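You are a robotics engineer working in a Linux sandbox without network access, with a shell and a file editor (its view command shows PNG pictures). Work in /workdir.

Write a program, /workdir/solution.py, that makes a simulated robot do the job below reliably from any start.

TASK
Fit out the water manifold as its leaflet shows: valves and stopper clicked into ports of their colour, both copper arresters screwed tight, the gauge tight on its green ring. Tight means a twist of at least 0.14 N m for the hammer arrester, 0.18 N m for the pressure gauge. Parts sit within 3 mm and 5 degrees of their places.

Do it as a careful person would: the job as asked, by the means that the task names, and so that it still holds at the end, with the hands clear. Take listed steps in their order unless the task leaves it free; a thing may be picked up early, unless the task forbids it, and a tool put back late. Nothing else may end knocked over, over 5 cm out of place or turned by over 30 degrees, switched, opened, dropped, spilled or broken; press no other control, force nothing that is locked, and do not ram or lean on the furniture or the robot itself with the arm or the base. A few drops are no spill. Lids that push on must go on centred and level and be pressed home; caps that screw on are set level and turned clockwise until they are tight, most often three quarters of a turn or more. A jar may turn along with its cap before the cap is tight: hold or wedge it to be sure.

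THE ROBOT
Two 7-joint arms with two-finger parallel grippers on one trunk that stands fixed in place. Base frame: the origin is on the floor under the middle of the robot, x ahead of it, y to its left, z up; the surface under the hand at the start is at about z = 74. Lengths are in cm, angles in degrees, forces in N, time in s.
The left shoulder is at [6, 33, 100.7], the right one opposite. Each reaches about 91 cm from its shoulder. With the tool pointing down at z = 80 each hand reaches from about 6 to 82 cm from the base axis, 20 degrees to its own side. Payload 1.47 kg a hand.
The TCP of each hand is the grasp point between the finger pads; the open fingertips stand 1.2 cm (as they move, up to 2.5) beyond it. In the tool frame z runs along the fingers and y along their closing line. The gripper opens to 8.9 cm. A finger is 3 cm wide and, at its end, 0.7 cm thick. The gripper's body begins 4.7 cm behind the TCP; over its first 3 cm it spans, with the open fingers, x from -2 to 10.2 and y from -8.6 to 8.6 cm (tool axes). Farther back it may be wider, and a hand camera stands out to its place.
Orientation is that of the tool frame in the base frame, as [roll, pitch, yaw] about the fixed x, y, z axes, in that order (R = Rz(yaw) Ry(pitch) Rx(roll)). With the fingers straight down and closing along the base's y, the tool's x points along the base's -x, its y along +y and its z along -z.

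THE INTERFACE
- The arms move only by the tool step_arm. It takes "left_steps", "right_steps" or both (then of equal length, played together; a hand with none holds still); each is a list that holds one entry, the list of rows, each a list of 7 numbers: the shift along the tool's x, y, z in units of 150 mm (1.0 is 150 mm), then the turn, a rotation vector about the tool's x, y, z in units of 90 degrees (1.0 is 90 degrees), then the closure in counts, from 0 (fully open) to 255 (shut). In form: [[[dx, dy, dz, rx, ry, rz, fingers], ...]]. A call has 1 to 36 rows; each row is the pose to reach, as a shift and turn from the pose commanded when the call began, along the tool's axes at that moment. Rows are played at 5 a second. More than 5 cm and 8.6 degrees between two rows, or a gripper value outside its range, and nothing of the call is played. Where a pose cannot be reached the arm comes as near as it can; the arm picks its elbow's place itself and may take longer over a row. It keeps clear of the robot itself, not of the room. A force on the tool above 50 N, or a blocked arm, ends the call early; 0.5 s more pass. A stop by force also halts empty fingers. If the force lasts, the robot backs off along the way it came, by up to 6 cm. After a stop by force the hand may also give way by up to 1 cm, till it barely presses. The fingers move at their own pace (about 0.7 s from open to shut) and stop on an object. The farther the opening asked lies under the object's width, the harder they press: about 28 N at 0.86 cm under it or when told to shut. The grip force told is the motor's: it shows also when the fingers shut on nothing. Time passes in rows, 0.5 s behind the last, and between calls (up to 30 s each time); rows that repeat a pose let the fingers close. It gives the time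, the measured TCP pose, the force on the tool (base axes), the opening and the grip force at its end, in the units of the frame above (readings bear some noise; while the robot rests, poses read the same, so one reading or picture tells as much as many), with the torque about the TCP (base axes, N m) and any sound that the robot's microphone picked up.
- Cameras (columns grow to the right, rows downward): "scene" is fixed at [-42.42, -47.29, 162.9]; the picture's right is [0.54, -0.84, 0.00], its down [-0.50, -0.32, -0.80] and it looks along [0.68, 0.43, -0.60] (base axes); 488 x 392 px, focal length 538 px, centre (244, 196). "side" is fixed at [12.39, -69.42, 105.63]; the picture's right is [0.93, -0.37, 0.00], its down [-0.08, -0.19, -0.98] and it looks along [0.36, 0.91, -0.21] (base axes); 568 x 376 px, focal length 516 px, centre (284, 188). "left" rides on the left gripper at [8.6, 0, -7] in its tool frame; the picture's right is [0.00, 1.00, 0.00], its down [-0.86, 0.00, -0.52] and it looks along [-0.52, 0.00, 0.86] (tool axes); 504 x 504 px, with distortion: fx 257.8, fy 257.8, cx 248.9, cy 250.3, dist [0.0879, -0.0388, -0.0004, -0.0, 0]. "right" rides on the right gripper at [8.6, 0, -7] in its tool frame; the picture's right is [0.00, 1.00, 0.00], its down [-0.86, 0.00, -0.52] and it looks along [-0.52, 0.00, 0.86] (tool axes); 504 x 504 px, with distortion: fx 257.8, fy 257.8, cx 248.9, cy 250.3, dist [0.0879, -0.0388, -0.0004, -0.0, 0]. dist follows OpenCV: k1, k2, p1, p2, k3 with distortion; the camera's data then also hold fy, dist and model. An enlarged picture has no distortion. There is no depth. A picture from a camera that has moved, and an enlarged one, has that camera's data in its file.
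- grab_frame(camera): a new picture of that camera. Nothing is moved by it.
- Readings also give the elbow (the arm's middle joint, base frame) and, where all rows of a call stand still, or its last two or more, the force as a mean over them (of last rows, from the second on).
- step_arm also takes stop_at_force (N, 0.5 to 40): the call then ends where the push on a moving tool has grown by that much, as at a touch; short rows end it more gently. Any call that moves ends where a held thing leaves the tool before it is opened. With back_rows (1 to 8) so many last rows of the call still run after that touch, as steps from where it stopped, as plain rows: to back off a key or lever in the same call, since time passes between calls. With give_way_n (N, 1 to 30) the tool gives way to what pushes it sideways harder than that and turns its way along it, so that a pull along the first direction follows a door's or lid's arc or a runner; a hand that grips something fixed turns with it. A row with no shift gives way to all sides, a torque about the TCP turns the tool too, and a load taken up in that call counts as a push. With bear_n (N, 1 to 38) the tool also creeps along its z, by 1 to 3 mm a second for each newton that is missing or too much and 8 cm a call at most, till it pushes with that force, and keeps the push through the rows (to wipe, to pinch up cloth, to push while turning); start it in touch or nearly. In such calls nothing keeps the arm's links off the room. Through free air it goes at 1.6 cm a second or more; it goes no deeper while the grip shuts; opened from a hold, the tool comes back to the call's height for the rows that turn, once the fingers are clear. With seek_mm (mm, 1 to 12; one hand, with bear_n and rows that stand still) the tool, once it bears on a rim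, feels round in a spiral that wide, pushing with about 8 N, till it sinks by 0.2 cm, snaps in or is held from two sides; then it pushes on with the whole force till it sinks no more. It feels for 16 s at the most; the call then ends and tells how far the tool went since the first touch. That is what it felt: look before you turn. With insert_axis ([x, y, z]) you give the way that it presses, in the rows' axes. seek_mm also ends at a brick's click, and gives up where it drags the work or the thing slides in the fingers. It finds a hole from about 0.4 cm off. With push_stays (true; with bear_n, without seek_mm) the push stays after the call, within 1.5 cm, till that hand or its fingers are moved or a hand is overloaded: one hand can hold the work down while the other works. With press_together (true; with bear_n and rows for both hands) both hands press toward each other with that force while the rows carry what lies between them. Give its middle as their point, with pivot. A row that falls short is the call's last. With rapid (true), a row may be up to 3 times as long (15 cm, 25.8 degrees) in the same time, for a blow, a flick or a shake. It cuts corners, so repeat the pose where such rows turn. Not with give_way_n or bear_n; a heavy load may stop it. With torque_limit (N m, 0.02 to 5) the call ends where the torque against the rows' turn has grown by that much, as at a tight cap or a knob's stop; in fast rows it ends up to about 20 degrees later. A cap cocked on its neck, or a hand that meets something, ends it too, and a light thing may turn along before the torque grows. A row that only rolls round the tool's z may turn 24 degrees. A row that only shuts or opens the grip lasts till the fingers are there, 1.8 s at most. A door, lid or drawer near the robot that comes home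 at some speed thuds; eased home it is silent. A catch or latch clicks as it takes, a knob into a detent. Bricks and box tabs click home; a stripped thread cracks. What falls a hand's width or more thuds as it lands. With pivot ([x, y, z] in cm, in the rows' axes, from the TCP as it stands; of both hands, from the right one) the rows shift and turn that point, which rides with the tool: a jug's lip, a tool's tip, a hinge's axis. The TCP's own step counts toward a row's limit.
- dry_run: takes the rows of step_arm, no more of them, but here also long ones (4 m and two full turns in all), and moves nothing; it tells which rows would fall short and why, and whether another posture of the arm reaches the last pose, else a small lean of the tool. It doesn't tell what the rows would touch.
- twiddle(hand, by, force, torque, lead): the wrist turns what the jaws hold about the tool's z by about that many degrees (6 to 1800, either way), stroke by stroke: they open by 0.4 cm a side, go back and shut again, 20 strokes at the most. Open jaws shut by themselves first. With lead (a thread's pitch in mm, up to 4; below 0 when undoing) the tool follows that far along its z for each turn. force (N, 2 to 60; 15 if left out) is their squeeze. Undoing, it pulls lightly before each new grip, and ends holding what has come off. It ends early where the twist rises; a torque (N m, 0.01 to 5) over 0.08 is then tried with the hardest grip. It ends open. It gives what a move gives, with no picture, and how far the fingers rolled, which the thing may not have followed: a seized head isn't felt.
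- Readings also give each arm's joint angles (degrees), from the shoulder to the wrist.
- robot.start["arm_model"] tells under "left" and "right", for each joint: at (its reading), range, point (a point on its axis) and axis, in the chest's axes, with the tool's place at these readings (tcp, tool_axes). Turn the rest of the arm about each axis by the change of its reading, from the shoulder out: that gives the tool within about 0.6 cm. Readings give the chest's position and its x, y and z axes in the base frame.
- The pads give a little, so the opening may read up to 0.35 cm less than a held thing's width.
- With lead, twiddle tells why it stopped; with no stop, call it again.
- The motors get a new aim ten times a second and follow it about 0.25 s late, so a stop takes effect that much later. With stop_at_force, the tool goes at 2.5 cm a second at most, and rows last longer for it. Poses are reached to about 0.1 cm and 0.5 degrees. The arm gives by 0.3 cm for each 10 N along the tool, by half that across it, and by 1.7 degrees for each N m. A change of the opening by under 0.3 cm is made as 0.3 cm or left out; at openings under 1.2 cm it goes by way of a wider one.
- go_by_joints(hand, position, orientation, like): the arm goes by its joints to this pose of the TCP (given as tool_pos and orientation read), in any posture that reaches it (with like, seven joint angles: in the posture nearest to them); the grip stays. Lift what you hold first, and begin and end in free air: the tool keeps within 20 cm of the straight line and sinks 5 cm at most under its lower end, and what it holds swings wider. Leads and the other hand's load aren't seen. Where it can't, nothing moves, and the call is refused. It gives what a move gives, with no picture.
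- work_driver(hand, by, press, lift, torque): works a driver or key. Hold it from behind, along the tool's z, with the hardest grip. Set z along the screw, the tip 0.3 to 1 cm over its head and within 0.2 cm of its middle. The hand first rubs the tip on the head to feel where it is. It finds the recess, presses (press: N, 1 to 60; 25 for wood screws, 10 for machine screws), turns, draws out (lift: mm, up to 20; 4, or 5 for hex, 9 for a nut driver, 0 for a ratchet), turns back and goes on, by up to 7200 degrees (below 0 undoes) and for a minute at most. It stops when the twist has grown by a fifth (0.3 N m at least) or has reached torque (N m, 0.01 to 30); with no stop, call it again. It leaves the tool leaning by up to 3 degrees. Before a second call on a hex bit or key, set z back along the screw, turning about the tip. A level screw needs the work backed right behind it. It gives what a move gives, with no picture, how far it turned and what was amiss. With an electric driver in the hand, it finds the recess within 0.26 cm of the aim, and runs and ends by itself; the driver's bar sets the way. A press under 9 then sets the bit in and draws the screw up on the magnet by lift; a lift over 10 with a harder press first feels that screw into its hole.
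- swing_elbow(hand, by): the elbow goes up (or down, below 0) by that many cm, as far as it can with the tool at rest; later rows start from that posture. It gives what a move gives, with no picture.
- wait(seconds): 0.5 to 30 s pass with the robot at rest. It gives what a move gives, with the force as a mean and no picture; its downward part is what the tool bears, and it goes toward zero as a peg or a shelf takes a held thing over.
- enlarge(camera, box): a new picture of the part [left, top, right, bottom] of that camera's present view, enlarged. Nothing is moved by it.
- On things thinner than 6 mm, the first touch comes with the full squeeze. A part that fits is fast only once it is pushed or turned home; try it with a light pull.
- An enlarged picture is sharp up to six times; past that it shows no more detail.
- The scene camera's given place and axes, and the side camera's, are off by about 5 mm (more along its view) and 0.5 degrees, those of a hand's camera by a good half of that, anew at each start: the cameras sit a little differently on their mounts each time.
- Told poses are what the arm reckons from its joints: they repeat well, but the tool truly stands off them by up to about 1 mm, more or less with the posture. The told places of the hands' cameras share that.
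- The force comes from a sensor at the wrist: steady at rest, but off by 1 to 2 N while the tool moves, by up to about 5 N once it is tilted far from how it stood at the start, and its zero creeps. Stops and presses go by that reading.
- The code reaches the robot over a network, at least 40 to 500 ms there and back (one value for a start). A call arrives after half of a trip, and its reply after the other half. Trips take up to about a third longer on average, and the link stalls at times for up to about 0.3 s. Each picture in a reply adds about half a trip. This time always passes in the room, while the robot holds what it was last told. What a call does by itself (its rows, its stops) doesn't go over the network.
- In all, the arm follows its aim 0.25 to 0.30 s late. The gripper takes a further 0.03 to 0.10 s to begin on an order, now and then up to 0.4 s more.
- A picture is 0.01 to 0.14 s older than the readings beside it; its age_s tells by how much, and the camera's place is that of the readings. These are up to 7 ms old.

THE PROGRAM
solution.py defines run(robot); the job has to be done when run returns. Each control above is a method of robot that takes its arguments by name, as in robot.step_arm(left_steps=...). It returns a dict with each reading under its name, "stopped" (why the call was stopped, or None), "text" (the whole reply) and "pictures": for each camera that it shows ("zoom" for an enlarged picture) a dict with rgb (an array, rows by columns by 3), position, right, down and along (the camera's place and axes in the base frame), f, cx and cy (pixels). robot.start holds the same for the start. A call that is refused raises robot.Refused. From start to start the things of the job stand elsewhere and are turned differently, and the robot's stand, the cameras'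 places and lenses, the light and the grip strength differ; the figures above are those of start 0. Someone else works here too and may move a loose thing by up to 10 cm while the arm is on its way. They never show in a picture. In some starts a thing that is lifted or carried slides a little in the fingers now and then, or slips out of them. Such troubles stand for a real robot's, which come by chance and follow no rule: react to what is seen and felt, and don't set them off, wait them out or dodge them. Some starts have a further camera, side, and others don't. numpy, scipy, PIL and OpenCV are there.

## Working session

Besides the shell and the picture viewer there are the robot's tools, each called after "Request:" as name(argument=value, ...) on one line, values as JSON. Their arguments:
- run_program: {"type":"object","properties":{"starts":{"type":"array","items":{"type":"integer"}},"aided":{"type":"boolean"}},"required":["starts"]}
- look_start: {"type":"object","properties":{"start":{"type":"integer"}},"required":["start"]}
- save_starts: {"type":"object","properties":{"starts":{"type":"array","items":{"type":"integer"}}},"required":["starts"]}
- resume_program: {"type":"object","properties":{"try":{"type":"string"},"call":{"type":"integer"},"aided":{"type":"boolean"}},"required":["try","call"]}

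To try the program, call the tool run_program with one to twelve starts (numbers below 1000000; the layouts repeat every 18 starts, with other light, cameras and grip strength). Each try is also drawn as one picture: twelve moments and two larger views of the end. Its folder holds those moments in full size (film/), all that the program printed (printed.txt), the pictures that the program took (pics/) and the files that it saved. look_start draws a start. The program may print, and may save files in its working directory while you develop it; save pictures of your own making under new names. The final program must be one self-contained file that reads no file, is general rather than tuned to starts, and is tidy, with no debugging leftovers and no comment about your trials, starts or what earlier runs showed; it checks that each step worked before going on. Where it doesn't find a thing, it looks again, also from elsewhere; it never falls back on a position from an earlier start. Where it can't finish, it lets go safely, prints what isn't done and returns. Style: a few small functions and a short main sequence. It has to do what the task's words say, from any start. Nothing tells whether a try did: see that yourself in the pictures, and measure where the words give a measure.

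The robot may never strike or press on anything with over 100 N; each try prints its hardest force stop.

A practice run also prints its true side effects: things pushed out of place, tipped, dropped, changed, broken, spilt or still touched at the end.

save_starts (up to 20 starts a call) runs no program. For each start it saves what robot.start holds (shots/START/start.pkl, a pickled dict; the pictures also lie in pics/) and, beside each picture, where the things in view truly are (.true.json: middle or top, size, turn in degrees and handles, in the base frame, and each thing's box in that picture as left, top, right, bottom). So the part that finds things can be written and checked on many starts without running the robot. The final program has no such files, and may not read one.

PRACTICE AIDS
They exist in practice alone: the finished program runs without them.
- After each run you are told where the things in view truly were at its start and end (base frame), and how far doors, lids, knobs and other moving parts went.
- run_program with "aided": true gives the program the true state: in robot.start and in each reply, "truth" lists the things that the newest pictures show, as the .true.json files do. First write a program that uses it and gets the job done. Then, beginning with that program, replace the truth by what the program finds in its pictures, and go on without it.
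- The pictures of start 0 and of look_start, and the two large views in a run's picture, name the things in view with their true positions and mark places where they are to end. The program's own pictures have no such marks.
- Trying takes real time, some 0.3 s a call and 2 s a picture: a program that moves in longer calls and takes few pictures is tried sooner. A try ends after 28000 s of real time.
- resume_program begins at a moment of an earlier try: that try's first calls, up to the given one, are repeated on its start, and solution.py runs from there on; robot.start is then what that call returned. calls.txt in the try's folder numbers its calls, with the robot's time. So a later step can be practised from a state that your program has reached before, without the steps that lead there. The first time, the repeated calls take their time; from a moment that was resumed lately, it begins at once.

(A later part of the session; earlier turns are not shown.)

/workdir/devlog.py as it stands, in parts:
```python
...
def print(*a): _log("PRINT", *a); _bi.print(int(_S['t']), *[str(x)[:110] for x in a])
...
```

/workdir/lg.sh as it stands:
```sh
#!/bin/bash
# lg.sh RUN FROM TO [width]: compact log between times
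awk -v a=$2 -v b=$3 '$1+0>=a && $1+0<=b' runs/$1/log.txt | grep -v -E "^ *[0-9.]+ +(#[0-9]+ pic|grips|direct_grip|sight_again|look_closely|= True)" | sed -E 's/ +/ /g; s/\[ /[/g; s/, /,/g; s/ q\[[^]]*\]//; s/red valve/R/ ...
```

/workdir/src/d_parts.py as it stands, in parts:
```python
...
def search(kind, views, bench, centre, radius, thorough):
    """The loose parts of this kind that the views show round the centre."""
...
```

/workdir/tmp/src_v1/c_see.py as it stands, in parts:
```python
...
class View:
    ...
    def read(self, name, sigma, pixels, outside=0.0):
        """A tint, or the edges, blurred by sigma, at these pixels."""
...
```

Request:
run_program(starts=[19,21,22,23,24], aided=true)

```text
start 19: the program ran to its end; ended at 1189 s after 513 calls; force stops 1, the hardest at 50 N; side effects: mf valve6 is still touched; picture: runs/020_start19/film.png
truly, at the start (base frame, cm): sealing ring middle [41.9, -8.5, 74.4], turned -89.0 degrees; valve cartridge middle [54.5, 35.2, 75.4], turned -41.0 degrees; valve cartridge middle [39.7, 32.5, 75.3], turned 71.0 degrees; valve cartridge middle [33.2, -2.1, 75.3], turned -144.0 degrees; blanking stopper middle [50.0, 41.5, 75.2], turned 161.0 degrees; valve cartridge middle [46.2, 24.4, 75.5], turned -166.0 degrees; valve cartridge middle [48.3, -1.2, 76.2], turned -16.0 degrees; valve cartridge middle [41.1, 43.5, 75.4], turned -144.0 degrees; valve cartridge middle [31.2, 22.9, 75.3], turned 173.0 degrees; hammer arrester middle [41.4, 1.5, 77.9], turned -100.0 degrees; hammer arrester middle [48.9, -15.3, 75.3], turned -119.0 degrees; pressure gauge middle [34.3, -10.8, 76.2], turned 47.0 degrees; valve block middle [38.3, 18.5, 75.0], turned -90.0 degrees; green mailer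 left inner wall middle [45.0, -34.1, 74.1], turned to 0.0 degrees (shut 90.0, open 0.0); leaflet middle [78.1, 16.1, 87.3], turned -91.0 degrees; green mailer left wall top middle [45.0, -37.5, 74.1], turned to 0.0 degrees (shut 90.0, open 0.0)
truly, at the end (base frame, cm): sealing ring middle [41.9, -8.5, 74.4], turned -89.0 degrees; valve cartridge middle [52.6, 23.0, 80.4], turned 166.0 degrees; valve cartridge middle [59.4, 17.8, 80.4], turned -8.0 degrees; valve cartridge middle [52.6, 12.6, 80.4], turned -105.0 degrees; blanking stopper middle [59.4, 12.6, 79.8], turned -156.0 degrees; valve cartridge middle [59.4, 7.4, 80.4], turned -54.0 degrees; valve cartridge middle [52.6, 7.4, 88.5], turned -52.0 degrees; valve cartridge middle [52.6, 17.8, 80.4], turned -156.0 degrees; valve cartridge middle [59.4, 23.0, 80.4], turned 156.0 degrees; hammer arrester middle [41.4, 1.5, 77.9], turned -100.0 degrees; hammer arrester middle [48.9, -15.3, 75.3], turned -119.0 degrees; pressure gauge middle [34.3, -10.8, 76.2], turned 47.0 degrees; valve block middle [38.3, 18.5, 75.0], turned -90.0 degrees; leaflet middle [78.1, 16.1, 87.3], turned -91.0 degrees; key tin middle [60.0, -34.0, 74.8], turned -87.0 degrees
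truly, parts that move: green mailer left inner wall turns from 90 (shut) to 0 (open) degrees: 0 at the start, 0 to 0 on the way, 0 at the end; green mailer left wall top turns from 90 (shut) to 0 (open) degrees: 0 at the start, 0 to 0 on the way, 0 at the end; green mailer left front ear turns from 90 (shut) to 0 (open) degrees: -0 at the start, -0 to -0 on the way, -0 at the end; green mailer left outer wall turns from 90 (shut) to 0 (open) degrees: -0 at the start, -0 to -0 on the way, -0 at the end
207 !! 107 step_arm stopped in row 5 (left hand): the force on the tool passed its limit at 50 N (the readings are from after the  snap
475 stopper, attempt 1: the stopper did not go in
875 blue valve, attempt 1: the blue valve did not go in
959 blue valve, attempt 2: it is not home
1053 blue valve, attempt 3: it is not home
1117 blue valve, attempt 4: it is not home
1189 blue valve, attempt 5: the blue valve did not go in
1189 blue valve, attempt 6: no place to put the blue valve down
1189 blue valve, attempt 7: no place to put the blue valve down
1189 blue valve, attempt 8: no place to put the blue valve down
1189 Stopped: the blue valve could not be fitted. Not fitted: blue valve, ring, arrester, arrester, gauge
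1189 END fitted 7 pics 105 cpu 65 real 1521

start 21: the program ran to its end; ended at 695 s after 346 calls; force stops 1, the hardest at 50 N; side effects: mf valve3 is still touched; picture: runs/020_start21/film.png
truly, at the start (base frame, cm): sealing ring middle [40.6, -14.2, 74.4], turned -36.0 degrees; valve cartridge middle [42.1, 37.7, 75.4], turned -159.0 degrees; valve cartridge middle [34.1, 37.0, 75.3], turned 158.0 degrees; valve cartridge middle [42.9, -0.1, 76.2], turned 72.0 degrees; blanking stopper middle [39.2, -11.2, 75.1], turned 61.0 degrees; valve cartridge middle [48.9, 31.6, 75.3], turned -106.0 degrees; valve cartridge middle [25.7, 22.7, 75.4], turned -100.0 degrees; valve cartridge middle [25.6, 0.4, 75.4], turned -105.0 degrees; valve cartridge middle [40.5, 22.8, 75.4], turned -104.0 degrees; hammer arrester middle [41.1, -23.1, 75.3], turned -163.0 degrees; hammer arrester middle [51.2, -11.9, 75.3], turned -95.0 degrees; pressure gauge middle [32.5, -14.0, 76.2], turned 178.0 degrees; valve block middle [33.3, 18.5, 75.0], turned -90.0 degrees; green mailer left inner wall middle [40.0, -34.1, 74.1], turned to 0.0 degrees (shut 90.0, open 0.0); key tin middle [55.0, -34.0, 74.8], turned -87.0 degrees; green mailer left wall top middle [40.0, -37.5, 74.1], turned to 0.0 degrees (shut 90.0, open 0.0)
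truly, at the end (base frame, cm): sealing ring middle [40.6, -14.2, 74.4], turned -36.0 degrees; valve cartridge middle [47.6, 12.6, 80.4], turned -111.0 degrees; valve cartridge middle [54.4, 7.4, 80.4], turned 149.0 degrees; valve cartridge middle [47.6, 7.3, 89.9], turned -60.0 degrees; blanking stopper middle [54.4, 12.6, 79.8], turned 159.0 degrees; valve cartridge middle [54.4, 17.8, 80.4], turned -119.0 degrees; valve cartridge middle [47.6, 17.8, 80.4], turned -81.0 degrees; valve cartridge middle [47.6, 23.0, 80.4], turned -119.0 degrees; valve cartridge middle [54.4, 23.0, 80.4], turned -129.0 degrees; hammer arrester middle [41.1, -23.1, 75.3], turned -163.0 degrees; hammer arrester middle [51.2, -11.9, 75.3], turned -95.0 degrees; pressure gauge middle [32.5, -14.0, 76.2], turned 178.0 degrees; valve block middle [33.3, 18.5, 75.0], turned -90.0 degrees; leaflet middle [78.3, 10.7, 87.3], turned -95.0 degrees
truly, parts that move: green mailer left inner wall turns from 90 (shut) to 0 (open) degrees: 0 at the start, 0 to 0 on the way, 0 at the end; green mailer left wall top turns from 90 (shut) to 0 (open) degrees: 0 at the start, 0 to 0 on the way, 0 at the end; green mailer left outer wall turns from 90 (shut) to 0 (open) degrees: -0 at the start, -0 to -0 on the way, -0 at the end; green mailer left front ear turns from 90 (shut) to 0 (open) degrees: -0 at the start, -0 to -0 on the way, -0 at the end; green mailer left back ear turns from 90 (shut) to 0 (open) degrees: 0 at the start, 0 to 0 on the way, 0 at the end
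203 !! 115 step_arm stopped in row 5 (left hand): the force on the tool passed its limit at 50 N (the readings are from after the  snap
674 blue valve, attempt 1: it is not home
694 blue valve, attempt 2: no place to put the blue valve down
694 blue valve, attempt 3: no place to put the blue valve down
694 blue valve, attempt 4: no place to put the blue valve down
694 blue valve, attempt 5: no place to put the blue valve down
694 blue valve, attempt 6: no place to put the blue valve down
694 blue valve, attempt 7: no place to put the blue valve down
694 blue valve, attempt 8: no place to put the blue valve down
694 Stopped: the blue valve could not be fitted. Not fitted: blue valve, ring, arrester, arrester, gauge
694 END fitted 7 pics 82 cpu 49 real 987

start 22: the program ran to its end; ended at 1632 s after 687 calls; force stops 7, the hardest at 70 N; side effects: mf arrester2 is still touched; picture: runs/020_start22/film.png
truly, at the start (base frame, cm): sealing ring middle [32.2, 0.7, 74.4], turned -67.0 degrees; valve cartridge middle [37.7, 8.1, 76.2], turned -102.0 degrees; valve cartridge middle [36.0, 15.5, 75.3], turned -180.0 degrees; valve cartridge middle [43.0, -8.9, 75.3], turned 111.0 degrees; blanking stopper middle [35.5, 34.7, 75.2], turned -168.0 degrees; valve cartridge middle [29.6, 7.0, 75.3], turned -1.0 degrees; valve cartridge middle [34.8, 44.5, 75.4], turned 109.0 degrees; valve cartridge middle [43.3, 39.0, 75.4], turned 177.0 degrees; valve cartridge middle [38.5, 20.6, 77.1], turned 64.0 degrees; hammer arrester middle [20.0, 21.6, 75.3], turned -177.0 degrees; hammer arrester middle [20.3, 11.7, 75.3], turned -178.0 degrees; pressure gauge middle [25.4, -8.8, 76.2], turned 63.0 degrees; valve block middle [28.3, 23.5, 75.0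], turned -90.0 degrees; leaflet middle [71.8, 11.0, 87.3], turned -97.0 degrees
truly, at the end (base frame, cm): sealing ring middle [42.6, 1.2, 79.0], turned -177.0 degrees; valve cartridge middle [42.6, 12.4, 80.4], turned -142.0 degrees; valve cartridge middle [49.4, 22.8, 80.4], turned -35.0 degrees; valve cartridge middle [42.7, 22.8, 80.6], turned -114.0 degrees; blanking stopper middle [49.4, 17.6, 79.8], turned -65.0 degrees; valve cartridge middle [49.4, 28.0, 80.4], turned -118.0 degrees; valve cartridge middle [42.6, 28.0, 80.4], turned -120.0 degrees; valve cartridge middle [42.6, 17.6, 80.4], turned -120.0 degrees; valve cartridge middle [49.4, 12.4, 80.4], turned 80.0 degrees; hammer arrester middle [49.4, 6.6, 83.0], turned -172.0 degrees; hammer arrester middle [49.2, 6.5, 97.8], turned -64.0 degrees; pressure gauge middle [25.4, -8.8, 76.2], turned 63.0 degrees; leaflet middle [71.8, 11.0, 87.3], turned -97.0 degrees; valve block middle [28.3, 23.5, 75.0], turned -90.0 degrees; green mailer left front ear middle [26.0, -36.9, 74.1], turned to -0.0 degrees (shut 90.0, open 0.0); green mailer left wall top middle [35.0, -32.5, 74.1], turned to 0.0 degrees (shut 90.0, open 0.0)
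truly, parts that move: green mailer left wall top turns from 90 (shut) to 0 (open) degrees: 0 at the start, 0 to 0 on the way, 0 at the end; green mailer left outer wall turns from 90 (shut) to 0 (open) degrees: -0 at the start, -0 to -0 on the way, -0 at the end; green mailer left inner wall turns from 90 (shut) to 0 (open) degrees: 0 at the start, 0 to 0 on the way, 0 at the end; green mailer left back ear turns from 90 (shut) to 0 (open) degrees: 0 at the start, 0 to 0 on the way, 0 at the end; green mailer left lid wing turns from 90 (shut) to 0 (open) degrees: 0 at the start, 0 to 0 on the way, 0 at the end; green mailer left front ear turns from 90 (shut) to 0 (open) degrees: -0 at the start, -0 to -0 on the way, -0 at the end
447 stopper, attempt 1: the stopper did not go in
573 !! 252 step_arm stopped in row 4 (left hand): the force on the tool passed its limit at 50 N (the readings are from after the  snap
907 ring, attempt 1: the ring did not go in
1004 ring, attempt 2: the ring did not go in
1099 ring, attempt 3: the ring did not go in
1230 !! 509 go_by_joints stopped (left hand): the force on the tool passed its limit at 52 N (the readings are from after the stop); th None
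1230 arrester, attempt 1: stopped (left hand): the force on the tool passed its limit at 52 N (the readings are fro
1340 !! 550 step_arm stopped in row 3 (left hand): the force on the tool passed its limit at 50 N (the readings are from after the  None
1340 arrester, attempt 2: the arrester did not go in
1342 !! 551 step_arm stopped in row 3 (left hand): the force on the tool passed its limit at 50 N (the readings are from after the  None
1344 !! 552 go_by_joints stopped (left hand): the force on the tool passed its limit at 70 N (the readings are from after the stop); th None
1344 arrester, attempt 3: stopped (left hand): the force on the tool passed its limit at 70 N (the readings are fro
1415 !! 578 step_arm stopped in row 3 (left hand): the force on the tool passed its limit at 50 N (the readings are from after the  None
1417 !! 579 go_by_joints stopped (left hand): the force on the tool passed its limit at 50 N (the readings are from after the stop); th None
1417 arrester, attempt 4: stopped (left hand): the force on the tool passed its limit at 50 N (the readings are fro
1419 arrester, attempt 5: the arrester slipped out of the fingers
1500 arrester, attempt 6: the arrester did not go in
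1568 arrester, attempt 7: the arrester did not go in
1632 arrester, attempt 8: the arrester did not go in
1632 Stopped: the arrester could not be fitted. Not fitted: arrester, arrester, gauge
1632 END fitted 9 pics 148 cpu 82 real 2060

start 23: the program ran to its end; ended at 1019 s after 515 calls; force stops 4, the hardest at 50 N; side effects: mf arrester1 is still touched; picture: runs/020_start23/film.png
truly, at the start (base frame, cm): sealing ring middle [37.0, 36.0, 74.4], turned -93.0 degrees; valve cartridge middle [50.5, 25.8, 76.0], turned -111.0 degrees; valve cartridge middle [50.5, 20.5, 75.3], turned 97.0 degrees; valve cartridge middle [53.8, 3.9, 77.1], turned 94.0 degrees; blanking stopper middle [36.5, 4.2, 75.2], turned -171.0 degrees; valve cartridge middle [43.2, 39.8, 75.3], turned 116.0 degrees; valve cartridge middle [40.6, 21.3, 76.9], turned -132.0 degrees; valve cartridge middle [53.0, -17.0, 75.4], turned 116.0 degrees; valve cartridge middle [51.5, 33.2, 75.3], turned -141.0 degrees; hammer arrester middle [55.3, 40.2, 75.3], turned 15.0 degrees; hammer arrester middle [49.0, -6.4, 75.3], turned -24.0 degrees; pressure gauge middle [42.9, -2.4, 76.2], turned -89.0 degrees; valve block middle [43.3, 18.5, 75.0], turned -90.0 degrees
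truly, at the end (base frame, cm): sealing ring middle [57.7, -3.8, 79.0], turned 167.0 degrees; valve cartridge middle [57.6, 23.0, 80.4], turned 143.0 degrees; valve cartridge middle [64.4, 17.8, 80.4], turned -81.0 degrees; valve cartridge middle [57.6, 7.4, 80.4], turned 178.0 degrees; blanking stopper middle [64.4, 12.6, 79.8], turned -179.0 degrees; valve cartridge middle [64.4, 7.4, 80.4], turned 76.0 degrees; valve cartridge middle [57.6, 12.6, 80.4], turned -177.0 degrees; valve cartridge middle [57.6, 17.8, 80.4], turned -165.0 degrees; valve cartridge middle [64.4, 23.0, 80.4], turned 38.0 degrees; hammer arrester middle [57.5, 1.5, 92.2], turned 61.0 degrees; hammer arrester middle [64.4, 1.6, 82.5], turned 166.0 degrees; pressure gauge middle [42.9, -2.4, 76.2], turned -89.0 degrees; valve block middle [43.3, 18.5, 75.0], turned -90.0 degrees; leaflet middle [86.4, 12.1, 87.3], turned -75.0 degrees; key tin middle [65.0, -34.0, 74.8], turned -87.0 degrees; green mailer left inner wall middle [50.0, -34.1, 74.1], turned to 0.0 degrees (shut 90.0, open 0.0)
truly, parts that move: green mailer left inner wall turns from 90 (shut) to 0 (open) degrees: 0 at the start, 0 to 0 on the way, 0 at the end; green mailer left wall top turns from 90 (shut) to 0 (open) degrees: 0 at the start, 0 to 0 on the way, 0 at the end; green mailer left front ear turns from 90 (shut) to 0 (open) degrees: -0 at the start, -0 to -0 on the way, -0 at the end; green mailer left outer wall turns from 90 (shut) to 0 (open) degrees: -0 at the start, -0 to -0 on the way, -0 at the end; green mailer left back ear turns from 90 (shut) to 0 (open) degrees: 0 at the start, 0 to 0 on the way, 0 at the end; green mailer left lid wing turns from 90 (shut) to 0 (open) degrees: 0 at the start, 0 to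 0 on the way, 0 at the end
496 !! 259 step_arm stopped in row 7 (left hand): the force on the tool passed its limit at 50 N (the readings are from after the  snap
682 !! 353 step_arm stopped in row 5 (left hand): the force on the tool passed its limit at 50 N (the readings are from after the  snap
921 arrester, attempt 1: the arrester did not come free
976 !! 500 step_arm stopped in row 3 (left hand): the force on the tool passed its limit at 50 N (the readings are from after the  None
1017 !! 514 step_arm stopped in row 3 (left hand): the force on the tool passed its limit at 50 N (the readings are from after the  None
1017 arrester, attempt 2: the arrester did not go in
1018 arrester, attempt 3: no place to put the arrester down
1018 arrester, attempt 4: no place to put the arrester down
1018 arrester, attempt 5: no place to put the arrester down
1018 arrester, attempt 6: no place to put the arrester down
1018 arrester, attempt 7: no place to put the arrester down
1018 arrester, attempt 8: no place to put the arrester down
1018 Stopped: the arrester could not be fitted. Not fitted: arrester, gauge
1018 END fitted 10 pics 105 cpu 61 real 1402

start 24: the program ran to its end; ended at 1563 s after 904 calls; force stops 5, the hardest at 58 N; side effects: none; picture: runs/020_start24/film.png
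truly, at the start (base frame, cm): sealing ring middle [44.1, -2.7, 74.4], turned 33.0 degrees; valve cartridge middle [63.9, 38.8, 75.4], turned 69.0 degrees; valve cartridge middle [41.3, 25.4, 75.3], turned 171.0 degrees; valve cartridge middle [64.3, -4.4, 75.3], turned -85.0 degrees; blanking stopper middle [41.3, -4.6, 75.1], turned -140.0 degrees; valve cartridge middle [55.5, 44.0, 75.3], turned -94.0 degrees; valve cartridge middle [42.3, 10.5, 75.4], turned -69.0 degrees; valve cartridge middle [48.6, 41.6, 75.4], turned -49.0 degrees; valve cartridge middle [55.7, 11.7, 75.3], turned -174.0 degrees; hammer arrester middle [51.0, 5.2, 75.3], turned -94.0 degrees; hammer arrester middle [56.2, 18.4, 75.3], turned 1.0 degrees; pressure gauge middle [62.2, -9.5, 76.2], turned 96.0 degrees; green mailer left inner wall middle [55.0, -29.1, 74.1], turned to 0.0 degrees (shut 90.0, open 0.0); green mailer left wall top middle [55.0, -32.5, 74.1], turned to 0.0 degrees (shut 90.0, open 0.0); green mailer left front ear middle [46.0, -36.9, 74.1], turned to -0.0 degrees (shut 90.0, open 0.0); green mailer left outer wall middle [55.0, -36.0, 74.1], turned to -0.0 degrees (shut 90.0, open 0.0)
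truly, at the end (base frame, cm): sealing ring middle [62.6, 1.3, 79.0], turned 49.0 degrees; valve cartridge middle [62.6, 28.0, 80.4], turned 119.0 degrees; valve cartridge middle [69.4, 12.4, 80.4], turned 95.0 degrees; valve cartridge middle [62.6, 22.8, 80.4], turned 158.0 degrees; blanking stopper middle [69.4, 17.6, 79.8], turned 114.0 degrees; valve cartridge middle [69.4, 28.0, 80.4], turned 144.0 degrees; valve cartridge middle [62.6, 17.6, 80.4], turned -113.0 degrees; valve cartridge middle [62.6, 12.4, 80.4], turned -22.0 degrees; valve cartridge middle [69.4, 22.8, 80.4], turned -127.0 degrees; hammer arrester middle [69.4, 6.6, 82.5], turned 145.0 degrees; hammer arrester middle [62.6, 6.6, 82.5], turned 133.0 degrees; pressure gauge middle [62.6, 1.2, 82.1], turned 79.0 degrees
truly, parts that move: green mailer left inner wall turns from 90 (shut) to 0 (open) degrees: 0 at the start, 0 to 0 on the way, 0 at the end; green mailer left wall top turns from 90 (shut) to 0 (open) degrees: 0 at the start, 0 to 0 on the way, 0 at the end; green mailer left front ear turns from 90 (shut) to 0 (open) degrees: -0 at the start, -0 to -0 on the way, -0 at the end; green mailer left outer wall turns from 90 (shut) to 0 (open) degrees: -0 at the start, -0 to -0 on the way, -0 at the end; green mailer left back ear turns from 90 (shut) to 0 (open) degrees: 0 at the start, 0 to 0 on the way, 0 at the end; green mailer left lid wing turns from 90 (shut) to 0 (open) degrees: 0 at the start, 0 to 0 on the way, 0 at the end
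196 !! 112 step_arm stopped in row 13 (left hand): the force on the tool passed its limit at 50 N (the readings are from after the snap
371 red valve, attempt 1: the red valve did not go in
640 !! 333 step_arm stopped in row 5 (left hand): the force on the tool passed its limit at 50 N (the readings are from after the  snap
740 blue valve, attempt 1: the blue valve slipped out of the fingers
1002 arrester, attempt 1: the arrester is not where it was
1158 gauge, attempt 1: the gauge is not where it was
1241 gauge, attempt 2: the gauge did not go in
1260 gauge, attempt 3: the gauge is not where it was
1313 !! 696 step_arm stopped in row 3 (left hand): the arm was blocked; the commanded pose is now the measured one None
1316 !! 697 go_by_joints stopped (left hand): the force on the tool passed its limit at 52 N (the readings are from after the stop); th None
1316 gauge, attempt 4: stopped (left hand): the force on the tool passed its limit at 52 N (the readings are from a
1318 !! 699 go_by_joints stopped (left hand): the force on the tool passed its limit at 58 N (the readings are from after the stop); th None
1318 gauge, attempt 5: stopped (left hand): the force on the tool passed its limit at 58 N (the readings are from a
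1320 gauge, attempt 6: the gauge slipped out of the fingers
1558 Stopped: no gauge was found. Not fitted: gauge
1562 END fitted 11 pics 229 cpu 98 real 2041
```

```bash
cd /workdir; cat > held.py <<'E'
import sys,re,glob
for f in sorted(glob.glob(f'runs/{sys.argv[1]}_start*/log.txt')):
    L=open(f).read().split('\n'); out=[]
    for i,l in enumerate(L):
        if 'HELD' in l:
            m=re.findall(r'<(\w+).*?err\[(.*?)\] tilt(\d+)/(\d+)',l); sc=re.search(r'\] ([\d.]+) err',L[i-1])
            if len(m)<2: continue
            e=[[float(x) for x in k[1].split()] for k in m]
            s=next((x for x in L[i:i+9] if 'seek_mm' in x),'')
            out.append(f"{l.split()[0][:-2]:>4} {m[0][0][:4]:4} p{(e[0][0]**2+e[0][1]**2)**.5:.2f},{e[0][2]:+.2f} s{(e[1][0]**2+e[1][1]**2)**.5:.2f},{e[1][2]:+.2f} t{m[0][2]}/{m[1][2]}/{m[0][3]} {sc and sc.group(1)} {'ok' if 'sank and' in s else 'NO' if s else '--'}")
    print(f[5:-8]); print('\n'.join('  |  '.join(out[k:k+3]) for k in range(0,len(out),3)))
E
python held.py 020
```

```text
020_start19
 332 red  p0.14,-0.07 s0.09,-0.05 t0/1/0 0.56 ok  |   412 stop p0.06,-0.05 s0.06,-0.05 t0/0/1 0.46 NO  |   446 stop p0.09,-0.05 s0.09,-0.05 t0/0/3 0.36 NO
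 523 stop p0.04,+0.09 s0.04,+0.09 t0/0/0 0.20 ok  |   587 blue p0.08,+0.02 s0.09,-0.16 t0/2/0 0.56 ok  |   681 blue p0.10,-0.01 s0.11,-0.09 t0/1/1 0.55 ok
 745 blue p0.08,+0.02 s0.10,+0.00 t0/1/3 0.55 ok  |   808 blue p0.19,+0.21 s0.48,-0.01 t0/8/4 0.50 ok  |   847 blue p0.48,+0.04 s0.48,+0.04 t0/0/7 0.44 NO
 917 blue p0.09,+0.02 s0.43,+0.22 t0/3/2 0.64 ok  |   983 blue p0.11,-0.11 s0.11,-0.11 t0/0/1 0.39 NO  |  1014 blue p0.09,-0.15 s0.17,-0.13 t0/2/2 0.50 ok
1079 blue p0.11,-0.12 s0.11,-0.12 t0/0/1 0.47 ok  |  1142 blue p0.11,-0.09 s0.11,-0.09 t1/1/1 0.46 NO  |  1174 blue p0.01,-0.13 s0.38,+0.18 t0/0/2 0.51 ok
020_start21
 283 red  p0.45,+0.12 s0.06,-0.15 t0/1/4 0.76 ok  |   339 stop p0.12,-0.06 s0.12,-0.06 t0/2/1 0.58 ok  |   398 blue p0.12,-0.09 s0.12,-0.09 t0/0/0 0.38 ok
 482 blue p0.03,-0.03 s0.03,-0.03 t0/0/2 0.37 ok  |   574 blue p0.11,+0.03 s0.11,+0.03 t0/0/0 0.43 ok  |   636 blue p0.11,-0.08 s0.09,-0.10 t0/0/0 0.48 ok
020_start22
 147 red  p0.02,+0.04 s0.03,+0.03 t0/2/1 0.54 ok  |   242 red  p0.10,-0.13 s0.08,+0.14 t0/3/0 0.71 ok  |   319 red  p0.04,-0.03 s0.11,-0.09 t0/0/1 0.62 ok
 379 stop p0.12,-0.04 s0.14,-0.15 t0/3/1 0.48 NO  |   417 stop p0.17,-0.17 s0.17,-0.17 t0/0/10 0.47 NO  |   547 blue p0.10,-0.01 s0.10,-0.01 t0/0/1 0.44 ok
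 603 blue p0.04,+0.03 s0.01,-0.09 t0/1/0 0.52 ok  |   664 blue p0.04,+0.02 s0.04,+0.02 t0/0/1 0.48 ok  |   758 blue p0.09,+0.06 s0.08,-0.01 t0/3/1 0.51 NO
 791 blue p0.04,-0.09 s0.04,-0.09 t0/0/1 0.46 ok  |   847 ring p0.12,+0.05 s0.12,+0.05 t0/0/0 0.48 NO  |   880 ring p0.07,-0.02 s0.07,-0.02 t0/0/1 0.36 NO
 942 ring p0.07,+0.02 s0.07,+0.02 t0/0/0 0.27 NO  |   975 ring p0.04,+0.06 s0.04,+0.06 t0/0/1 0.34 NO  |  1039 ring p0.09,+0.01 s0.19,-0.01 t0/2/0 0.68 NO
1071 ring p0.23,-0.09 s0.10,-0.10 t0/1/1 0.68 NO  |  1135 ring p0.03,+0.03 s0.21,-0.11 t0/1/0 0.71 NO  |  1172 ring p0.24,-0.24 s0.24,-0.24 t0/0/1 0.40 ok
1279 arre p0.11,-0.07 s0.08,+0.02 t0/0/1 0.52 NO  |  1312 arre p0.05,-0.07 s0.06,+0.04 t0/1/0 0.52 NO  |  1387 arre p0.04,+0.06 s0.05,+0.05 t0/1/1 0.62 NO
1485 arre p0.06,+0.02 s0.05,-0.10 t0/0/1 0.55 --  |  1544 arre p0.03,+0.10 s0.01,-0.36 t0/1/0 0.65 --  |  1560 arre p0.06,-0.43 s0.10,-0.38 t0/0/1 0.59 --
1610 arre p0.37,-0.06 s0.04,-0.20 t0/20/23 0.58 --  |  1624 arre p0.14,-0.12 s0.06,-0.03 t0/0/3 0.59 --
020_start23
 121 red  p0.24,+0.04 s0.09,-0.01 t0/6/5 0.64 NO  |   153 red  p0.12,-0.03 s0.11,+0.01 t0/1/1 0.57 ok  |   278 red  p0.14,-0.08 s0.03,-0.05 t0/2/1 0.54 ok
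 334 red  p0.47,+0.28 s0.04,-0.06 t0/2/2 0.65 ok  |   393 stop p0.10,+0.12 s0.10,+0.12 t0/0/2 0.35 NO  |   423 stop p0.09,+0.21 s0.09,+0.21 t0/0/1 0.36 ok
 525 blue p0.02,+0.08 s0.12,+0.01 t0/2/1 0.49 ok  |   581 blue p0.08,-0.13 s0.07,-0.09 t0/0/1 0.56 ok  |   628 blue p0.05,-0.07 s0.06,-0.08 t0/2/1 0.61 NO
 658 blue p0.13,-0.03 s0.03,+0.00 t0/2/2 0.57 ok  |   707 ring p0.19,+0.07 s0.02,+0.06 t0/1/0 0.50 NO  |   738 ring p0.09,-0.05 s0.09,-0.05 t0/0/2 0.33 ok
 780 arre p0.08,+0.02 s0.08,+0.07 t0/0/1 0.61 NO  |   949 arre p0.07,+0.02 s0.06,-0.03 t0/0/1 0.55 NO  |   987 arre p1.84,-0.55 s0.06,-0.02 t0/56/55 0.57 NO
020_start24
 158 red  p0.12,-0.04 s0.23,-0.07 t0/1/1 0.60 ok  |   253 red  p0.12,-0.09 s0.12,-0.09 t0/0/1 0.43 ok  |   344 red  p1.24,-0.01 s1.24,-0.01 t0/0/7 0.47 ok
 409 red  p0.10,-0.06 s0.04,-0.18 t0/4/3 0.69 ok  |   472 stop p0.30,-0.03 s0.30,-0.03 t0/0/1 0.41 ok  |   529 blue p0.16,-0.08 s0.13,-0.04 t0/1/2 0.54 ok
 612 blue p0.08,+0.11 s0.08,+0.11 t0/0/1 0.45 ok  |   696 blue p0.23,+0.10 s0.23,+0.10 t0/0/2 0.42 ok  |   847 ring p0.09,-0.19 s0.10,-0.11 t0/1/0 0.76 ok
 896 arre p0.14,-0.05 s0.30,-0.18 t0/1/0 0.51 ok  |  1056 arre p0.10,-0.09 s0.21,-0.19 t0/0/1 0.54 ok  |  1180 gaug p0.15,-0.03 s0.15,-0.03 t0/0/0 0.46 NO
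1212 gaug p0.09,-0.08 s0.09,-0.08 t0/0/1 0.44 NO  |  1286 gaug p0.08,-0.27 s0.06,-0.22 t0/0/0 0.54 NO
```

```bash
cd /workdir; cat > seeks.py <<'E'
import sys,re,glob
for f in sorted(glob.glob(f'runs/{sys.argv[1]}_start*/log.txt')):
    L=open(f).read().split('\n')
    for i,l in enumerate(L):
        if 'seek_mm' in l and (len(sys.argv)>2 or 'sank and' not in l):
            P=lambda l:[float(x) for x in re.search(r'\[(.*?)\]',l).group(1).split()]; O=lambda l:[float(x) for x in re.findall(r'\[(.*?)\]',l)[1].split(',')]
            a,b=P(L[i-1]),P(l); k=[x for x in L[:i] if 'HELD' in x][-1]
            print(f[14:-8],l.split()[0],re.search(r'<(\w+)',k).group(1)[:4],'d[%.2f %.2f %.2f]'%tuple(y-x for x,y in zip(a,b)),'pitch %.0f>%.0f'%(O(L[i-1])[1],O(l)[1]),'dt%.0f'%(float(l.split()[0])-float(L[i-1].split()[0])),'STOP' if 'changed' in L[i-1] else '',l.split('}')[-1][-52:])
E
python seeks.py 020 | awk 'NR%2==1' | head -20; python seeks.py 020 all | grep "sank and" | awk 'NR%3==1' | cut -c1-70; grep -h -o "hand): .*" runs/020_start*/log.txt | sort | uniq -c | sort -rn | head
```

```text
19 438.8 stop d[0.03 0.14 -1.71] pitch -51>-51 dt18    
19 874.0 blue d[0.11 0.13 -0.24] pitch -58>-58 dt17    
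19 1168.1 blue d[-0.09 -0.11 -1.50] pitch -0>-0 dt18    
22 444.9 stop d[0.38 -0.09 -0.70] pitch -53>-54 dt18    
22 874.5 ring d[0.13 -0.13 -1.90] pitch 0>0 dt19    
22 968.5 ring d[-0.08 -0.07 -1.81] pitch -0>-1 dt18    
22 1065.7 ring d[0.03 -0.12 -1.91] pitch -1>-0 dt19    
22 1163.1 ring d[0.27 -0.34 -1.96] pitch 1>1 dt19    
22 1339.6 arre d[0.04 -0.02 -1.33] pitch 46>48 dt18    
23 146.5 red d[-0.04 0.18 -1.40] pitch -59>-60 dt18    
23 652.2 blue d[0.06 0.19 -1.45] pitch 1>2 dt18    
23 805.4 arre d[-0.07 0.09 -1.44] pitch 46>47 dt18    
23 1016.3 arre d[-0.03 0.14 -1.40] pitch 9>10 dt18    
24 1239.6 gaug d[-0.01 -0.14 -0.58] pitch 0>0 dt18    
     68 hand): the force on the tool changed by as much as was asked 
     52 hand): it sank and bears again, or is held from two sides 
      7 hand): the torque grew by the amount asked 
      7 hand): the force on the tool passed its limit at 50 N (the readings are from after the stop); the commanded pose is now the measured one snap
      6 hand): the force on the tool passed its limit at 50 N (the readings are from after the stop); the commanded pose is now the measured one None
      4 hand): the held thing left the tool 
      2 hand): the force on the tool passed its limit at 52 N (the readings are from after the stop); the commanded pose is now the measured one None
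      2 hand): the force on the tool passed its limit at 52 N (the readings are from after the stop); the commanded pose is now the measured one
      1 hand): the force on the tool passed its limit at 70 N (the readings are from after the stop); the commanded pose is now the measured one None
      1 hand): the force on the tool passed its limit at 70 N (the readings are from after the stop); the commanded pose is now the measured oneTraceback (most recent call last):
  File "/workdir/seeks.py", line 7, in <module>
    a,b=P(L[i-1]),P(l); k=[x for x in L[:i] if 'HELD' in x][-1]
                          ~~~~~~~~~~~~~~~~~~~~~~~~~~~~~~~~~^^^^
IndexError: list index out of range
```

```bash
cd /workdir; grep -h -B1 "bear_n': 3[07]" runs/020_start{19,24}/log.txt | grep -v "^--" | sed -E 's/ +/ /g; s/\[ /[/g; s/, /,/g' | awk '{print}' | sed -E 's/\{.stop_at_force.*//; s/\{.bear_n.: ([0-9]+)\}/b\1/; s/row.*passed its limit/LIM/; s/\(the readings.*one//' | paste - - | cut -c1-220 | sed -E 's/ w0.0//g; s/step l //g' | head -14; ./lg.sh 020_start21 640 700 150 | head -50
```

```text
 205.7 #106 [3.41 13.28 11.78] [179.9,0.0,0.1] F[-0.2,0.2,0.2] T0.0 	 207.4 #107 [3.55 13.31 11.18] [179.9,0.2,0.2] F[-0.8,0.3,1.7] T0.0 b30 e tool passed its limit at 50 N (the readings are from 
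 258.4 #129 [3.41 8.17 11.74] [-179.8,0.0,0.1] F[0.0,0.0,1.0] T0.0 	 261.8 #130 [3.45 8.24 11.18] [-179.9,0.2,0.1] F[-12.9,4.8,29.8] T-0.01 b30 snap
 362.7 #177 step r [3.35 -2.26 11.72] [180.0,0.1,-0.2] F[-0.6,0.0,1.3] T0.01 	 366.1 #178 step r [3.44 -2. 11.67] [-179.6,-0.1,-0.1] F[-10.5,-6.3,29.7] T0.0 b30 
 372.8 #181 step r [3.35 -2.41 11.65] [-180.0,0.0,-0.2] F[0.2,0.2,1.3] T0.01 	 376.2 #182 step r [3.41 -2.27 11.2 ] [-179.8,-0.1,0.0] F[-12.5,-8.7,36.5] T0.04 b37 snap
 550.3 #248 [3.43 2.93 10.02] [-179.9,-0.1,0.1] F[0.1,-0.3,1.0] T-0.01 	 553.8 #249 [3.42 2.92 9.88] [-179.9,-0.2,0.0] F[-13.5,5.7,30.0] T-0.06 b30 snap
 619.3 #279 [-3.35 13.32 11.68] [-179.9,-0.1,-0.3] F[-0.1,-0.1,0.8] T-0.01 	 622.7 #280 [-3.3 13.32 11.14] [179.9,0.1,0.2] F[-11.9,2.4,30.1] T-0.01 b30 snap
 711.2 #321 [-3.38 8.11 11.71] [-179.8,-0.1,-0.2] F[-0.3,-0.5,0.8] T-0.01 	 714.5 #322 [-3.29 8.1 11.14] [179.9,0.4,-0.2] F[-12.9,3.2,30.0] T-0.02 b30 snap
 773.0 #350 [-3.39 2.95 12.38] [-179.8,0.0,0.3] F[-0.2,-0.3,0.5] T-0.03 	 776.4 #351 [-3.34 2.47 11.16] [179.7,0.0,-0.1] F[-12.2,-0.3,30.3] T0.08 b30 snap
 944.6 #419 step r [-3.41 -2.25 11.82] [-179.8,0.1,0.2] F[-0.1,0.5,0.8] T0.01 	 948.0 #420 step r [-3.36 -1.76 11.64] [-179.2,0.1,0.2] F[-9.8,-4.8,29.7] T-0.05 b30 
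 954.7 #423 step r [-3.5 -2.52 11.71] [179.8,-0.1,0.2] F[-1.0,0.3,0.8] T-0.01 	 958.1 #424 step r [-3.38 -2.14 11.65] [179.8,0.1,-0.2] F[-13.4,-8.8,37.6] T0.03 b37 
1038.9 #454 step r [-3.36 -2.13 12.33] [179.7,0.1,0.2] F[-0.4,0.1,0.4] T0.0 	1042.3 #455 step r [-3.28 -1.83 11.62] [-179.7,-0.1,0.3] F[-8.7,-5.0,29.8] T-0.04 b30 
1048.9 #458 step r [-3.48 -2.45 11.66] [179.7,0.1,-0.2] F[-0.3,0.5,1.2] T0.0 	1052.3 #459 step r [-3.4 -2.12 11.59] [-179.7,0.1,-0.2] F[-13.0,-7.5,37.3] T-0.03 b37 
1102.7 #482 step r [-3.45 -2.25 11.77] [-179.9,-0.1,0.1] F[-0.7,0.1,0.5] T-0.01 	1106.2 #483 step r [-3.37 -1.94 11.67] [-179.4,0.0,0.2] F[-11.4,-6.6,29.1] T-0.03 b30 
1112.8 #486 step r [-3.44 -2.46 11.72] [179.5,-0.1,0.1] F[-0.6,0.0,0.7] T0.01 	1116.3 #487 step r [-3.34 -2.2 11.68] [179.8,0.0,0.1] F[-13.9,-10.1,36.9] T0.0 b37 
 641.0 #321 go_b r [-25.13 -42.56 44.06] [180.0,-0.1,-0.1] w8.88 dq0 
 644.6 #322 step l [-2.51 -3.73 10.35] [-179.8,45.4,-59.7] w2.83 F[-0.7,1.0,-0.4] T-0.02 saf4 
 648.2 #323 step l [-2.56 -3.68 9.02] [-179.3,46.2,-59.3] w2.83 F[-0.1,0.7,0.3] T-0.02 {'bear_n': 8,'seek_mm': 4} row 2 (left hand): it sank and bears
 649.3 #324 step l [-2.56 -3.68 9.02] [-179.3,46.2,-59.3] w4.2 F[-0.7,1.0,0.2] T-0.02 
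 650.9 #325 step l [-2.56 -3.7 17.97] [-179.3,46.2,-59.3] w4.2 F[-0.9,1.1,-0.2] T-0.03 
 650.9 fasten <B [-3.4 -2.25 7.78] [0. 0. 1.] 1.00 err[-0.01 -0.06 -0.71] tilt0/1>
 650.9 press [-3.4 -2.25 8.67] 30
 652.3 #326 step l [-2.56 -3.7 18. ] [-179.3,46.2,-59.3] w0.0 F[-0.6,1.0,0.1] T0.0 
 654.5 #327 go_b l [-3.42 -2.22 20.53] [179.9,-0.1,0.0] w0.0 dq3 
 659.1 #328 step l [-3.42 -2.24 11.74] [-180.0,0.0,-0.1] w0.0 F[-0.8,0.8,0.9] T-0.01 saf3 STOP 
 662.4 #329 step l [-3.29 -2.45 11.72] [179.8,0.3,-0.2] w0.0 F[-11.1,5.8,30.1] T0.0 {'bear_n': 30} 
 664.0 #330 step l [-3.46 -2.23 18.99] [179.9,-0.1,-0.1] w0.0 F[-0.4,0.7,0.0] T-0.02 
 664.0 = 83.22 (0.1s)
 664.0 press [-3.4 -2.25 8.67] 37
 665.0 #331 step l [-3.47 -2.25 18.99] [-180.0,0.0,-0.1] w0.0 F[-0.4,0.6,0.1] T-0.01 
 669.1 #332 step l [-3.51 -2.12 11.7 ] [-180.0,0.0,-0.1] w0.0 F[-0.5,0.7,0.3] T-0.01 saf3 w STOP 
 672.4 #333 step l [-3.37 -2.32 11.67] [-180.0,-0.1,0.2] w0.0 F[-13.6,7.9,36.0] T-0.04 {'bear_n': 37} 
 674.0 #334 step l [-3.48 -2.12 18.61] [-180.0,-0.4,0.3] w0.0 F[-0.7,0.8,-0.2] T-0.01 
 674.0 = 83.18 (0.1s)
 674.0 = False (0.3s)
 674.0 PRINT B,attempt 1: it is not home
 675.2 #335 go_b l [-4.55 -2.22 22.06] [179.8,0.1,-0.1] w0.0 dq1 
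 676.7 #336 step l [-4.53 -2.23 22.1 ] [179.8,0.1,-0.1] w8.88 F[-0.5,1.0,0.0] T-0.01 
 678.7 #338 go_b l [-15.46 -2.73 20.13] [-179.9,-15.2,-30.2] w8.88 dq1 
 678.7 = <B [-3.42 -2.33 8.12] [0.02 0.01 1. ] 0.75 err[-0.06 -0.05 -0.26] tilt1/2> (1.0s)
 678.7 = [340]<left c0 [-3.42 -2.33 8.79] yaw45 tilt0 w2.8/4.2> (1.7s)
 678.7 pick <left c0 [-3.42 -2.33 8.79] yaw45 tilt0 w2.8/4.2> <B [-3.42 -2.33 8.12] [0.02 0.01 1. ] 0.75 err[-0.06 -0.05 -0.26] tilt1/2>
 683.6 #340 step l [-15.4 -2.75 20.15] [180.0,-15.1,-30.1] w4.2 F[-0.4,0.8,0.3] T-0.03 
 685.7 #341 go_b l [-3.39 -2.29 17.82] [-179.9,-0.1,45.1] w4.2 dq1 
 685.7 fit <B [-3.34 -2.41 8.13] [0.05 0.06 1. ] 0.76 err[-0.03 -0.19 -0.25] tilt4/2>
 690.5 #343 step l [-3.4 -2.35 8.76] [180.0,-0.1,45.1] w4.2 F[-0.6,0.8,0.4] T-0.01 saf6 
 691.6 #344 step l [-3.41 -2.36 8.77] [180.0,-0.1,45.1] w2.76 F[-0.5,0.8,0.7] T0.0 
 693.2 #345 step l [-3.43 -2.33 10.83] [179.9,-0.1,45.1] w2.76 F[-0.7,0.9,-0.3] T-0.01 saf15 
 694.5 #346 step l [-3.45 -2.33 17.8 ] [-180.0,-0.1,45.1] w2.76 F[-0.5,0.8,-0.5] T-0.01 
 694.5 lay_down left
 694.5 PRINT B,attempt 2: no place to put the B down
 694.5 lay_down left
 694.5 PRINT B,attempt 3: no place to put the B down
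 694.5 lay_down left
 694.5 PRINT B,attempt 4: no place to put the B down
 694.5 lay_down left
 694.5 PRINT B,attempt 5: no place to put the B down
 694.5 lay_down left
 694.5 PRINT B,attempt 6: no place to put the B down
 694.5 lay_down left
 694.5 PRINT B,attempt 7: no place to put the B down
 694.5 lay_down left
 694.5 PRINT B,attempt 8: no place to put the B down
 694.5 PRINT Stopped: the B could not be fitted. Not fitted: B,ring,arrester,arrester,gauge
 694.5 lay_down left
```

```bash
cd /workdir; ./lg.sh 020_start22 1205 1231 175 | grep -v fit | tail -11; echo; ./lg.sh 020_start22 1316 1345 175; echo;  ./lg.sh 020_start23 950 987 175 | head -7; echo; ./lg.sh 020_start24 1287 1320 175
```

```text
1216.4 #501 step l [-26.08 8.59 12.1 ] [179.8,-35.0,-87.1] w3.23 F[0.3,-0.1,0.1] T-0.04 saf15 
1221.7 #503 step l [-26.1 8.56 3.1 ] [179.7,-35.0,-87.1] w3.23 F[-0.2,-0.1,0.4] T0.01 saf6 
1222.9 #504 step l [-26.1 8.56 3.11] [179.7,-35.0,-87.1] w2.48 F[-0.1,0.0,0.5] T0.0 
1224.7 #505 step l [-26.1 8.56 5.12] [179.7,-35.0,-87.1] w2.48 F[0.0,-0.2,-0.9] T-0.02 saf15 
1226.2 #506 step l [-26.11 8.51 12.12] [179.7,-34.9,-87.1] w2.48 F[0.1,-0.4,-1.0] T-0.02 
1226.2 insert left <arrester [3.4 -8.05 9.38] [0. 0. 1.] 1.00 err[29.05 -5.18 7.18] tilt0/90>
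1226.2 REFUSED go_by_joints it found no way there; nothing moved
1228.5 #508 go_b l [-9.99 9.64 10.84] [-153.5,-11.5,-103.4] w2.48 dq4 
1230.1 #509 go_b l [-5.92 8.86 10.43] [-149.1,1.4,-106.8] w2.48 dq13 e tool passed its limit at 52 N (the readings are from after the stop) 
1230.1 PRINT !! 509 go_by_joints stopped (left hand): the force on the tool passed its limit at 52 N (the readings are from after the stop); the commanded pose is now the meas
1230.1 PRINT arrester,attempt 1: stopped (left hand): the force on the tool passed its limit at 52 N (the readings are from after the stop); the commanded pose is now the meas

1317.7 #547 go_b r [-19.89 -47.56 44.08] [-179.9,0.1,-0.1] w8.88 dq0 
1321.5 #548 step l [1.92 -8.85 12.11] [179.8,46.1,-150.0] w2.48 F[-0.1,0.0,-1.2] T0.03 saf4 
1339.6 #549 step l [1.96 -8.87 10.78] [-179.8,47.5,-147.8] w2.48 F[8.1,-5.1,3.5] T-0.1 {'bear_n': 8,'seek_mm': 4} 
1340.9 #550 step l [1.84 -8.94 11.26] [179.6,45.8,-148.9] w2.44 F[3.5,-1.0,-2.4] T-0.04 e tool passed its limit at 50 N (the readings are from after the stop) 
1340.9 PRINT !! 550 step_arm stopped in row 3 (left hand): the force on the tool passed its limit at 50 N (the readings are from after the stop); the commanded pose is now the
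1340.9 PRINT arrester,attempt 2: the arrester did not go in
1342.3 #551 step l [1.73 -8.97 11.92] [179.4,44.6,-150.6] w2.44 F[3.5,-2.9,-2.5] T-0.06 e tool passed its limit at 50 N (the readings are from after the stop) 
1342.3 PRINT !! 551 step_arm stopped in row 3 (left hand): the force on the tool passed its limit at 50 N (the readings are from after the stop); the commanded pose is now the
1342.3 lay_down left
1344.1 #552 go_b l [1.78 -9.37 11.19] [-177.3,40.2,-137.3] w2.48 dq75 e tool passed its limit at 70 N (the readings are from after the stop) 
1344.1 PRINT !! 552 go_by_joints stopped (left hand): the force on the tool passed its limit at 70 N (the readings are from after the stop); the commanded pose is now the meas
1344.1 PRINT arrester,attempt 3: stopped (left hand): the force on the tool passed its limit at 70 N (the readings are from after the stop); the commanded pose is now the meas

 952.0 #496 go_b r [-19.13 -41.07 39.12] [-171.8,14.3,-46.5] w8.88 dq1 
 953.5 #497 go_b r [-35.09 -42.6 43.99] [179.9,0.1,0.0] w8.88 dq0 
 957.0 #498 step l [-4.68 -9.34 11.78] [-179.7,64.7,-134.5] w2.48 F[-1.2,0.7,-1.0] T-0.16 saf4 
 975.0 #499 step l [-4.79 -9.37 10.32] [179.6,66.2,-135.4] w2.48 F[6.6,-0.7,3.4] T-0.29 {'bear_n': 8,'seek_mm': 4} 
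 976.0 #500 step l [-4.87 -9.49 11.73] [179.8,65.3,-136.0] w2.48 F[-2.7,1.0,12.5] T-0.15 e tool passed its limit at 50 N (the readings are from after the stop) 
 976.0 PRINT !! 500 step_arm stopped in row 3 (left hand): the force on the tool passed its limit at 50 N (the readings are from after the stop); the commanded pose is now the
 976.0 REFUSED go_by_joints it found no way there; nothing moved

1288.6 #692 go_b r [-30.73 -31.75 36.79] [170.7,2.0,92.5] w8.88 dq0 
1290.5 #693 go_b r [-39.86 -47.77 44.09] [-179.8,0.2,0.0] w8.88 dq0 
1294.3 #694 step l [-3.43 -13.22 10.37] [-179.8,0.2,120.2] w4.33 F[0.0,-0.1,-0.7] T0.01 saf4 
1311.9 #695 step l [-3.4 -13.49 9.83] [179.9,0.1,119.9] w4.33 F[-0.7,1.0,7.4] T0.03 {'bear_n': 8,'seek_mm': 4} 
1313.7 #696 step l [-3.75 -12.78 11.11] [-179.0,-3.2,120.4] w4.33 F[2.7,-0.9,-2.1] T0.02 stopped in row 3 (left hand): the arm was blocked 
1313.7 PRINT !! 696 step_arm stopped in row 3 (left hand): the arm was blocked; the commanded pose is now the measured one None
1316.1 #697 go_b l [-3. -13.04 11.64] [-179.1,-2.6,47.7] w4.33 dq108 e tool passed its limit at 52 N (the readings are from after the stop) 
1316.1 PRINT !! 697 go_by_joints stopped (left hand): the force on the tool passed its limit at 52 N (the readings are from after the stop); the commanded pose is now the meas
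1316.1 PRINT gauge,attempt 4: stopped (left hand): the force on the tool passed its limit at 52 N (the readings are from after the stop); the commanded pose is now the measure
1317.7 #698 step l [-2.99 -13.07 12.03] [-177.4,-2.9,53.6] w4.33 F[3.2,-1.7,-2.0] T0.01 e tool passed its limit at 53 N (the readings are from after the stop) 
1317.7 lay_down left
1318.9 #699 go_b l [-3.17 -13.21 12.04] [-179.2,-3.4,50.8] w4.37 dq34 e tool passed its limit at 58 N (the readings are from after the stop) 
1318.9 PRINT !! 699 go_by_joints stopped (left hand): the force on the tool passed its limit at 58 N (the readings are from after the stop); the commanded pose is now the meas
1318.9 PRINT gauge,attempt 5: stopped (left hand): the force on the tool passed its limit at 58 N (the readings are from after the stop); the commanded pose is now the measure
```

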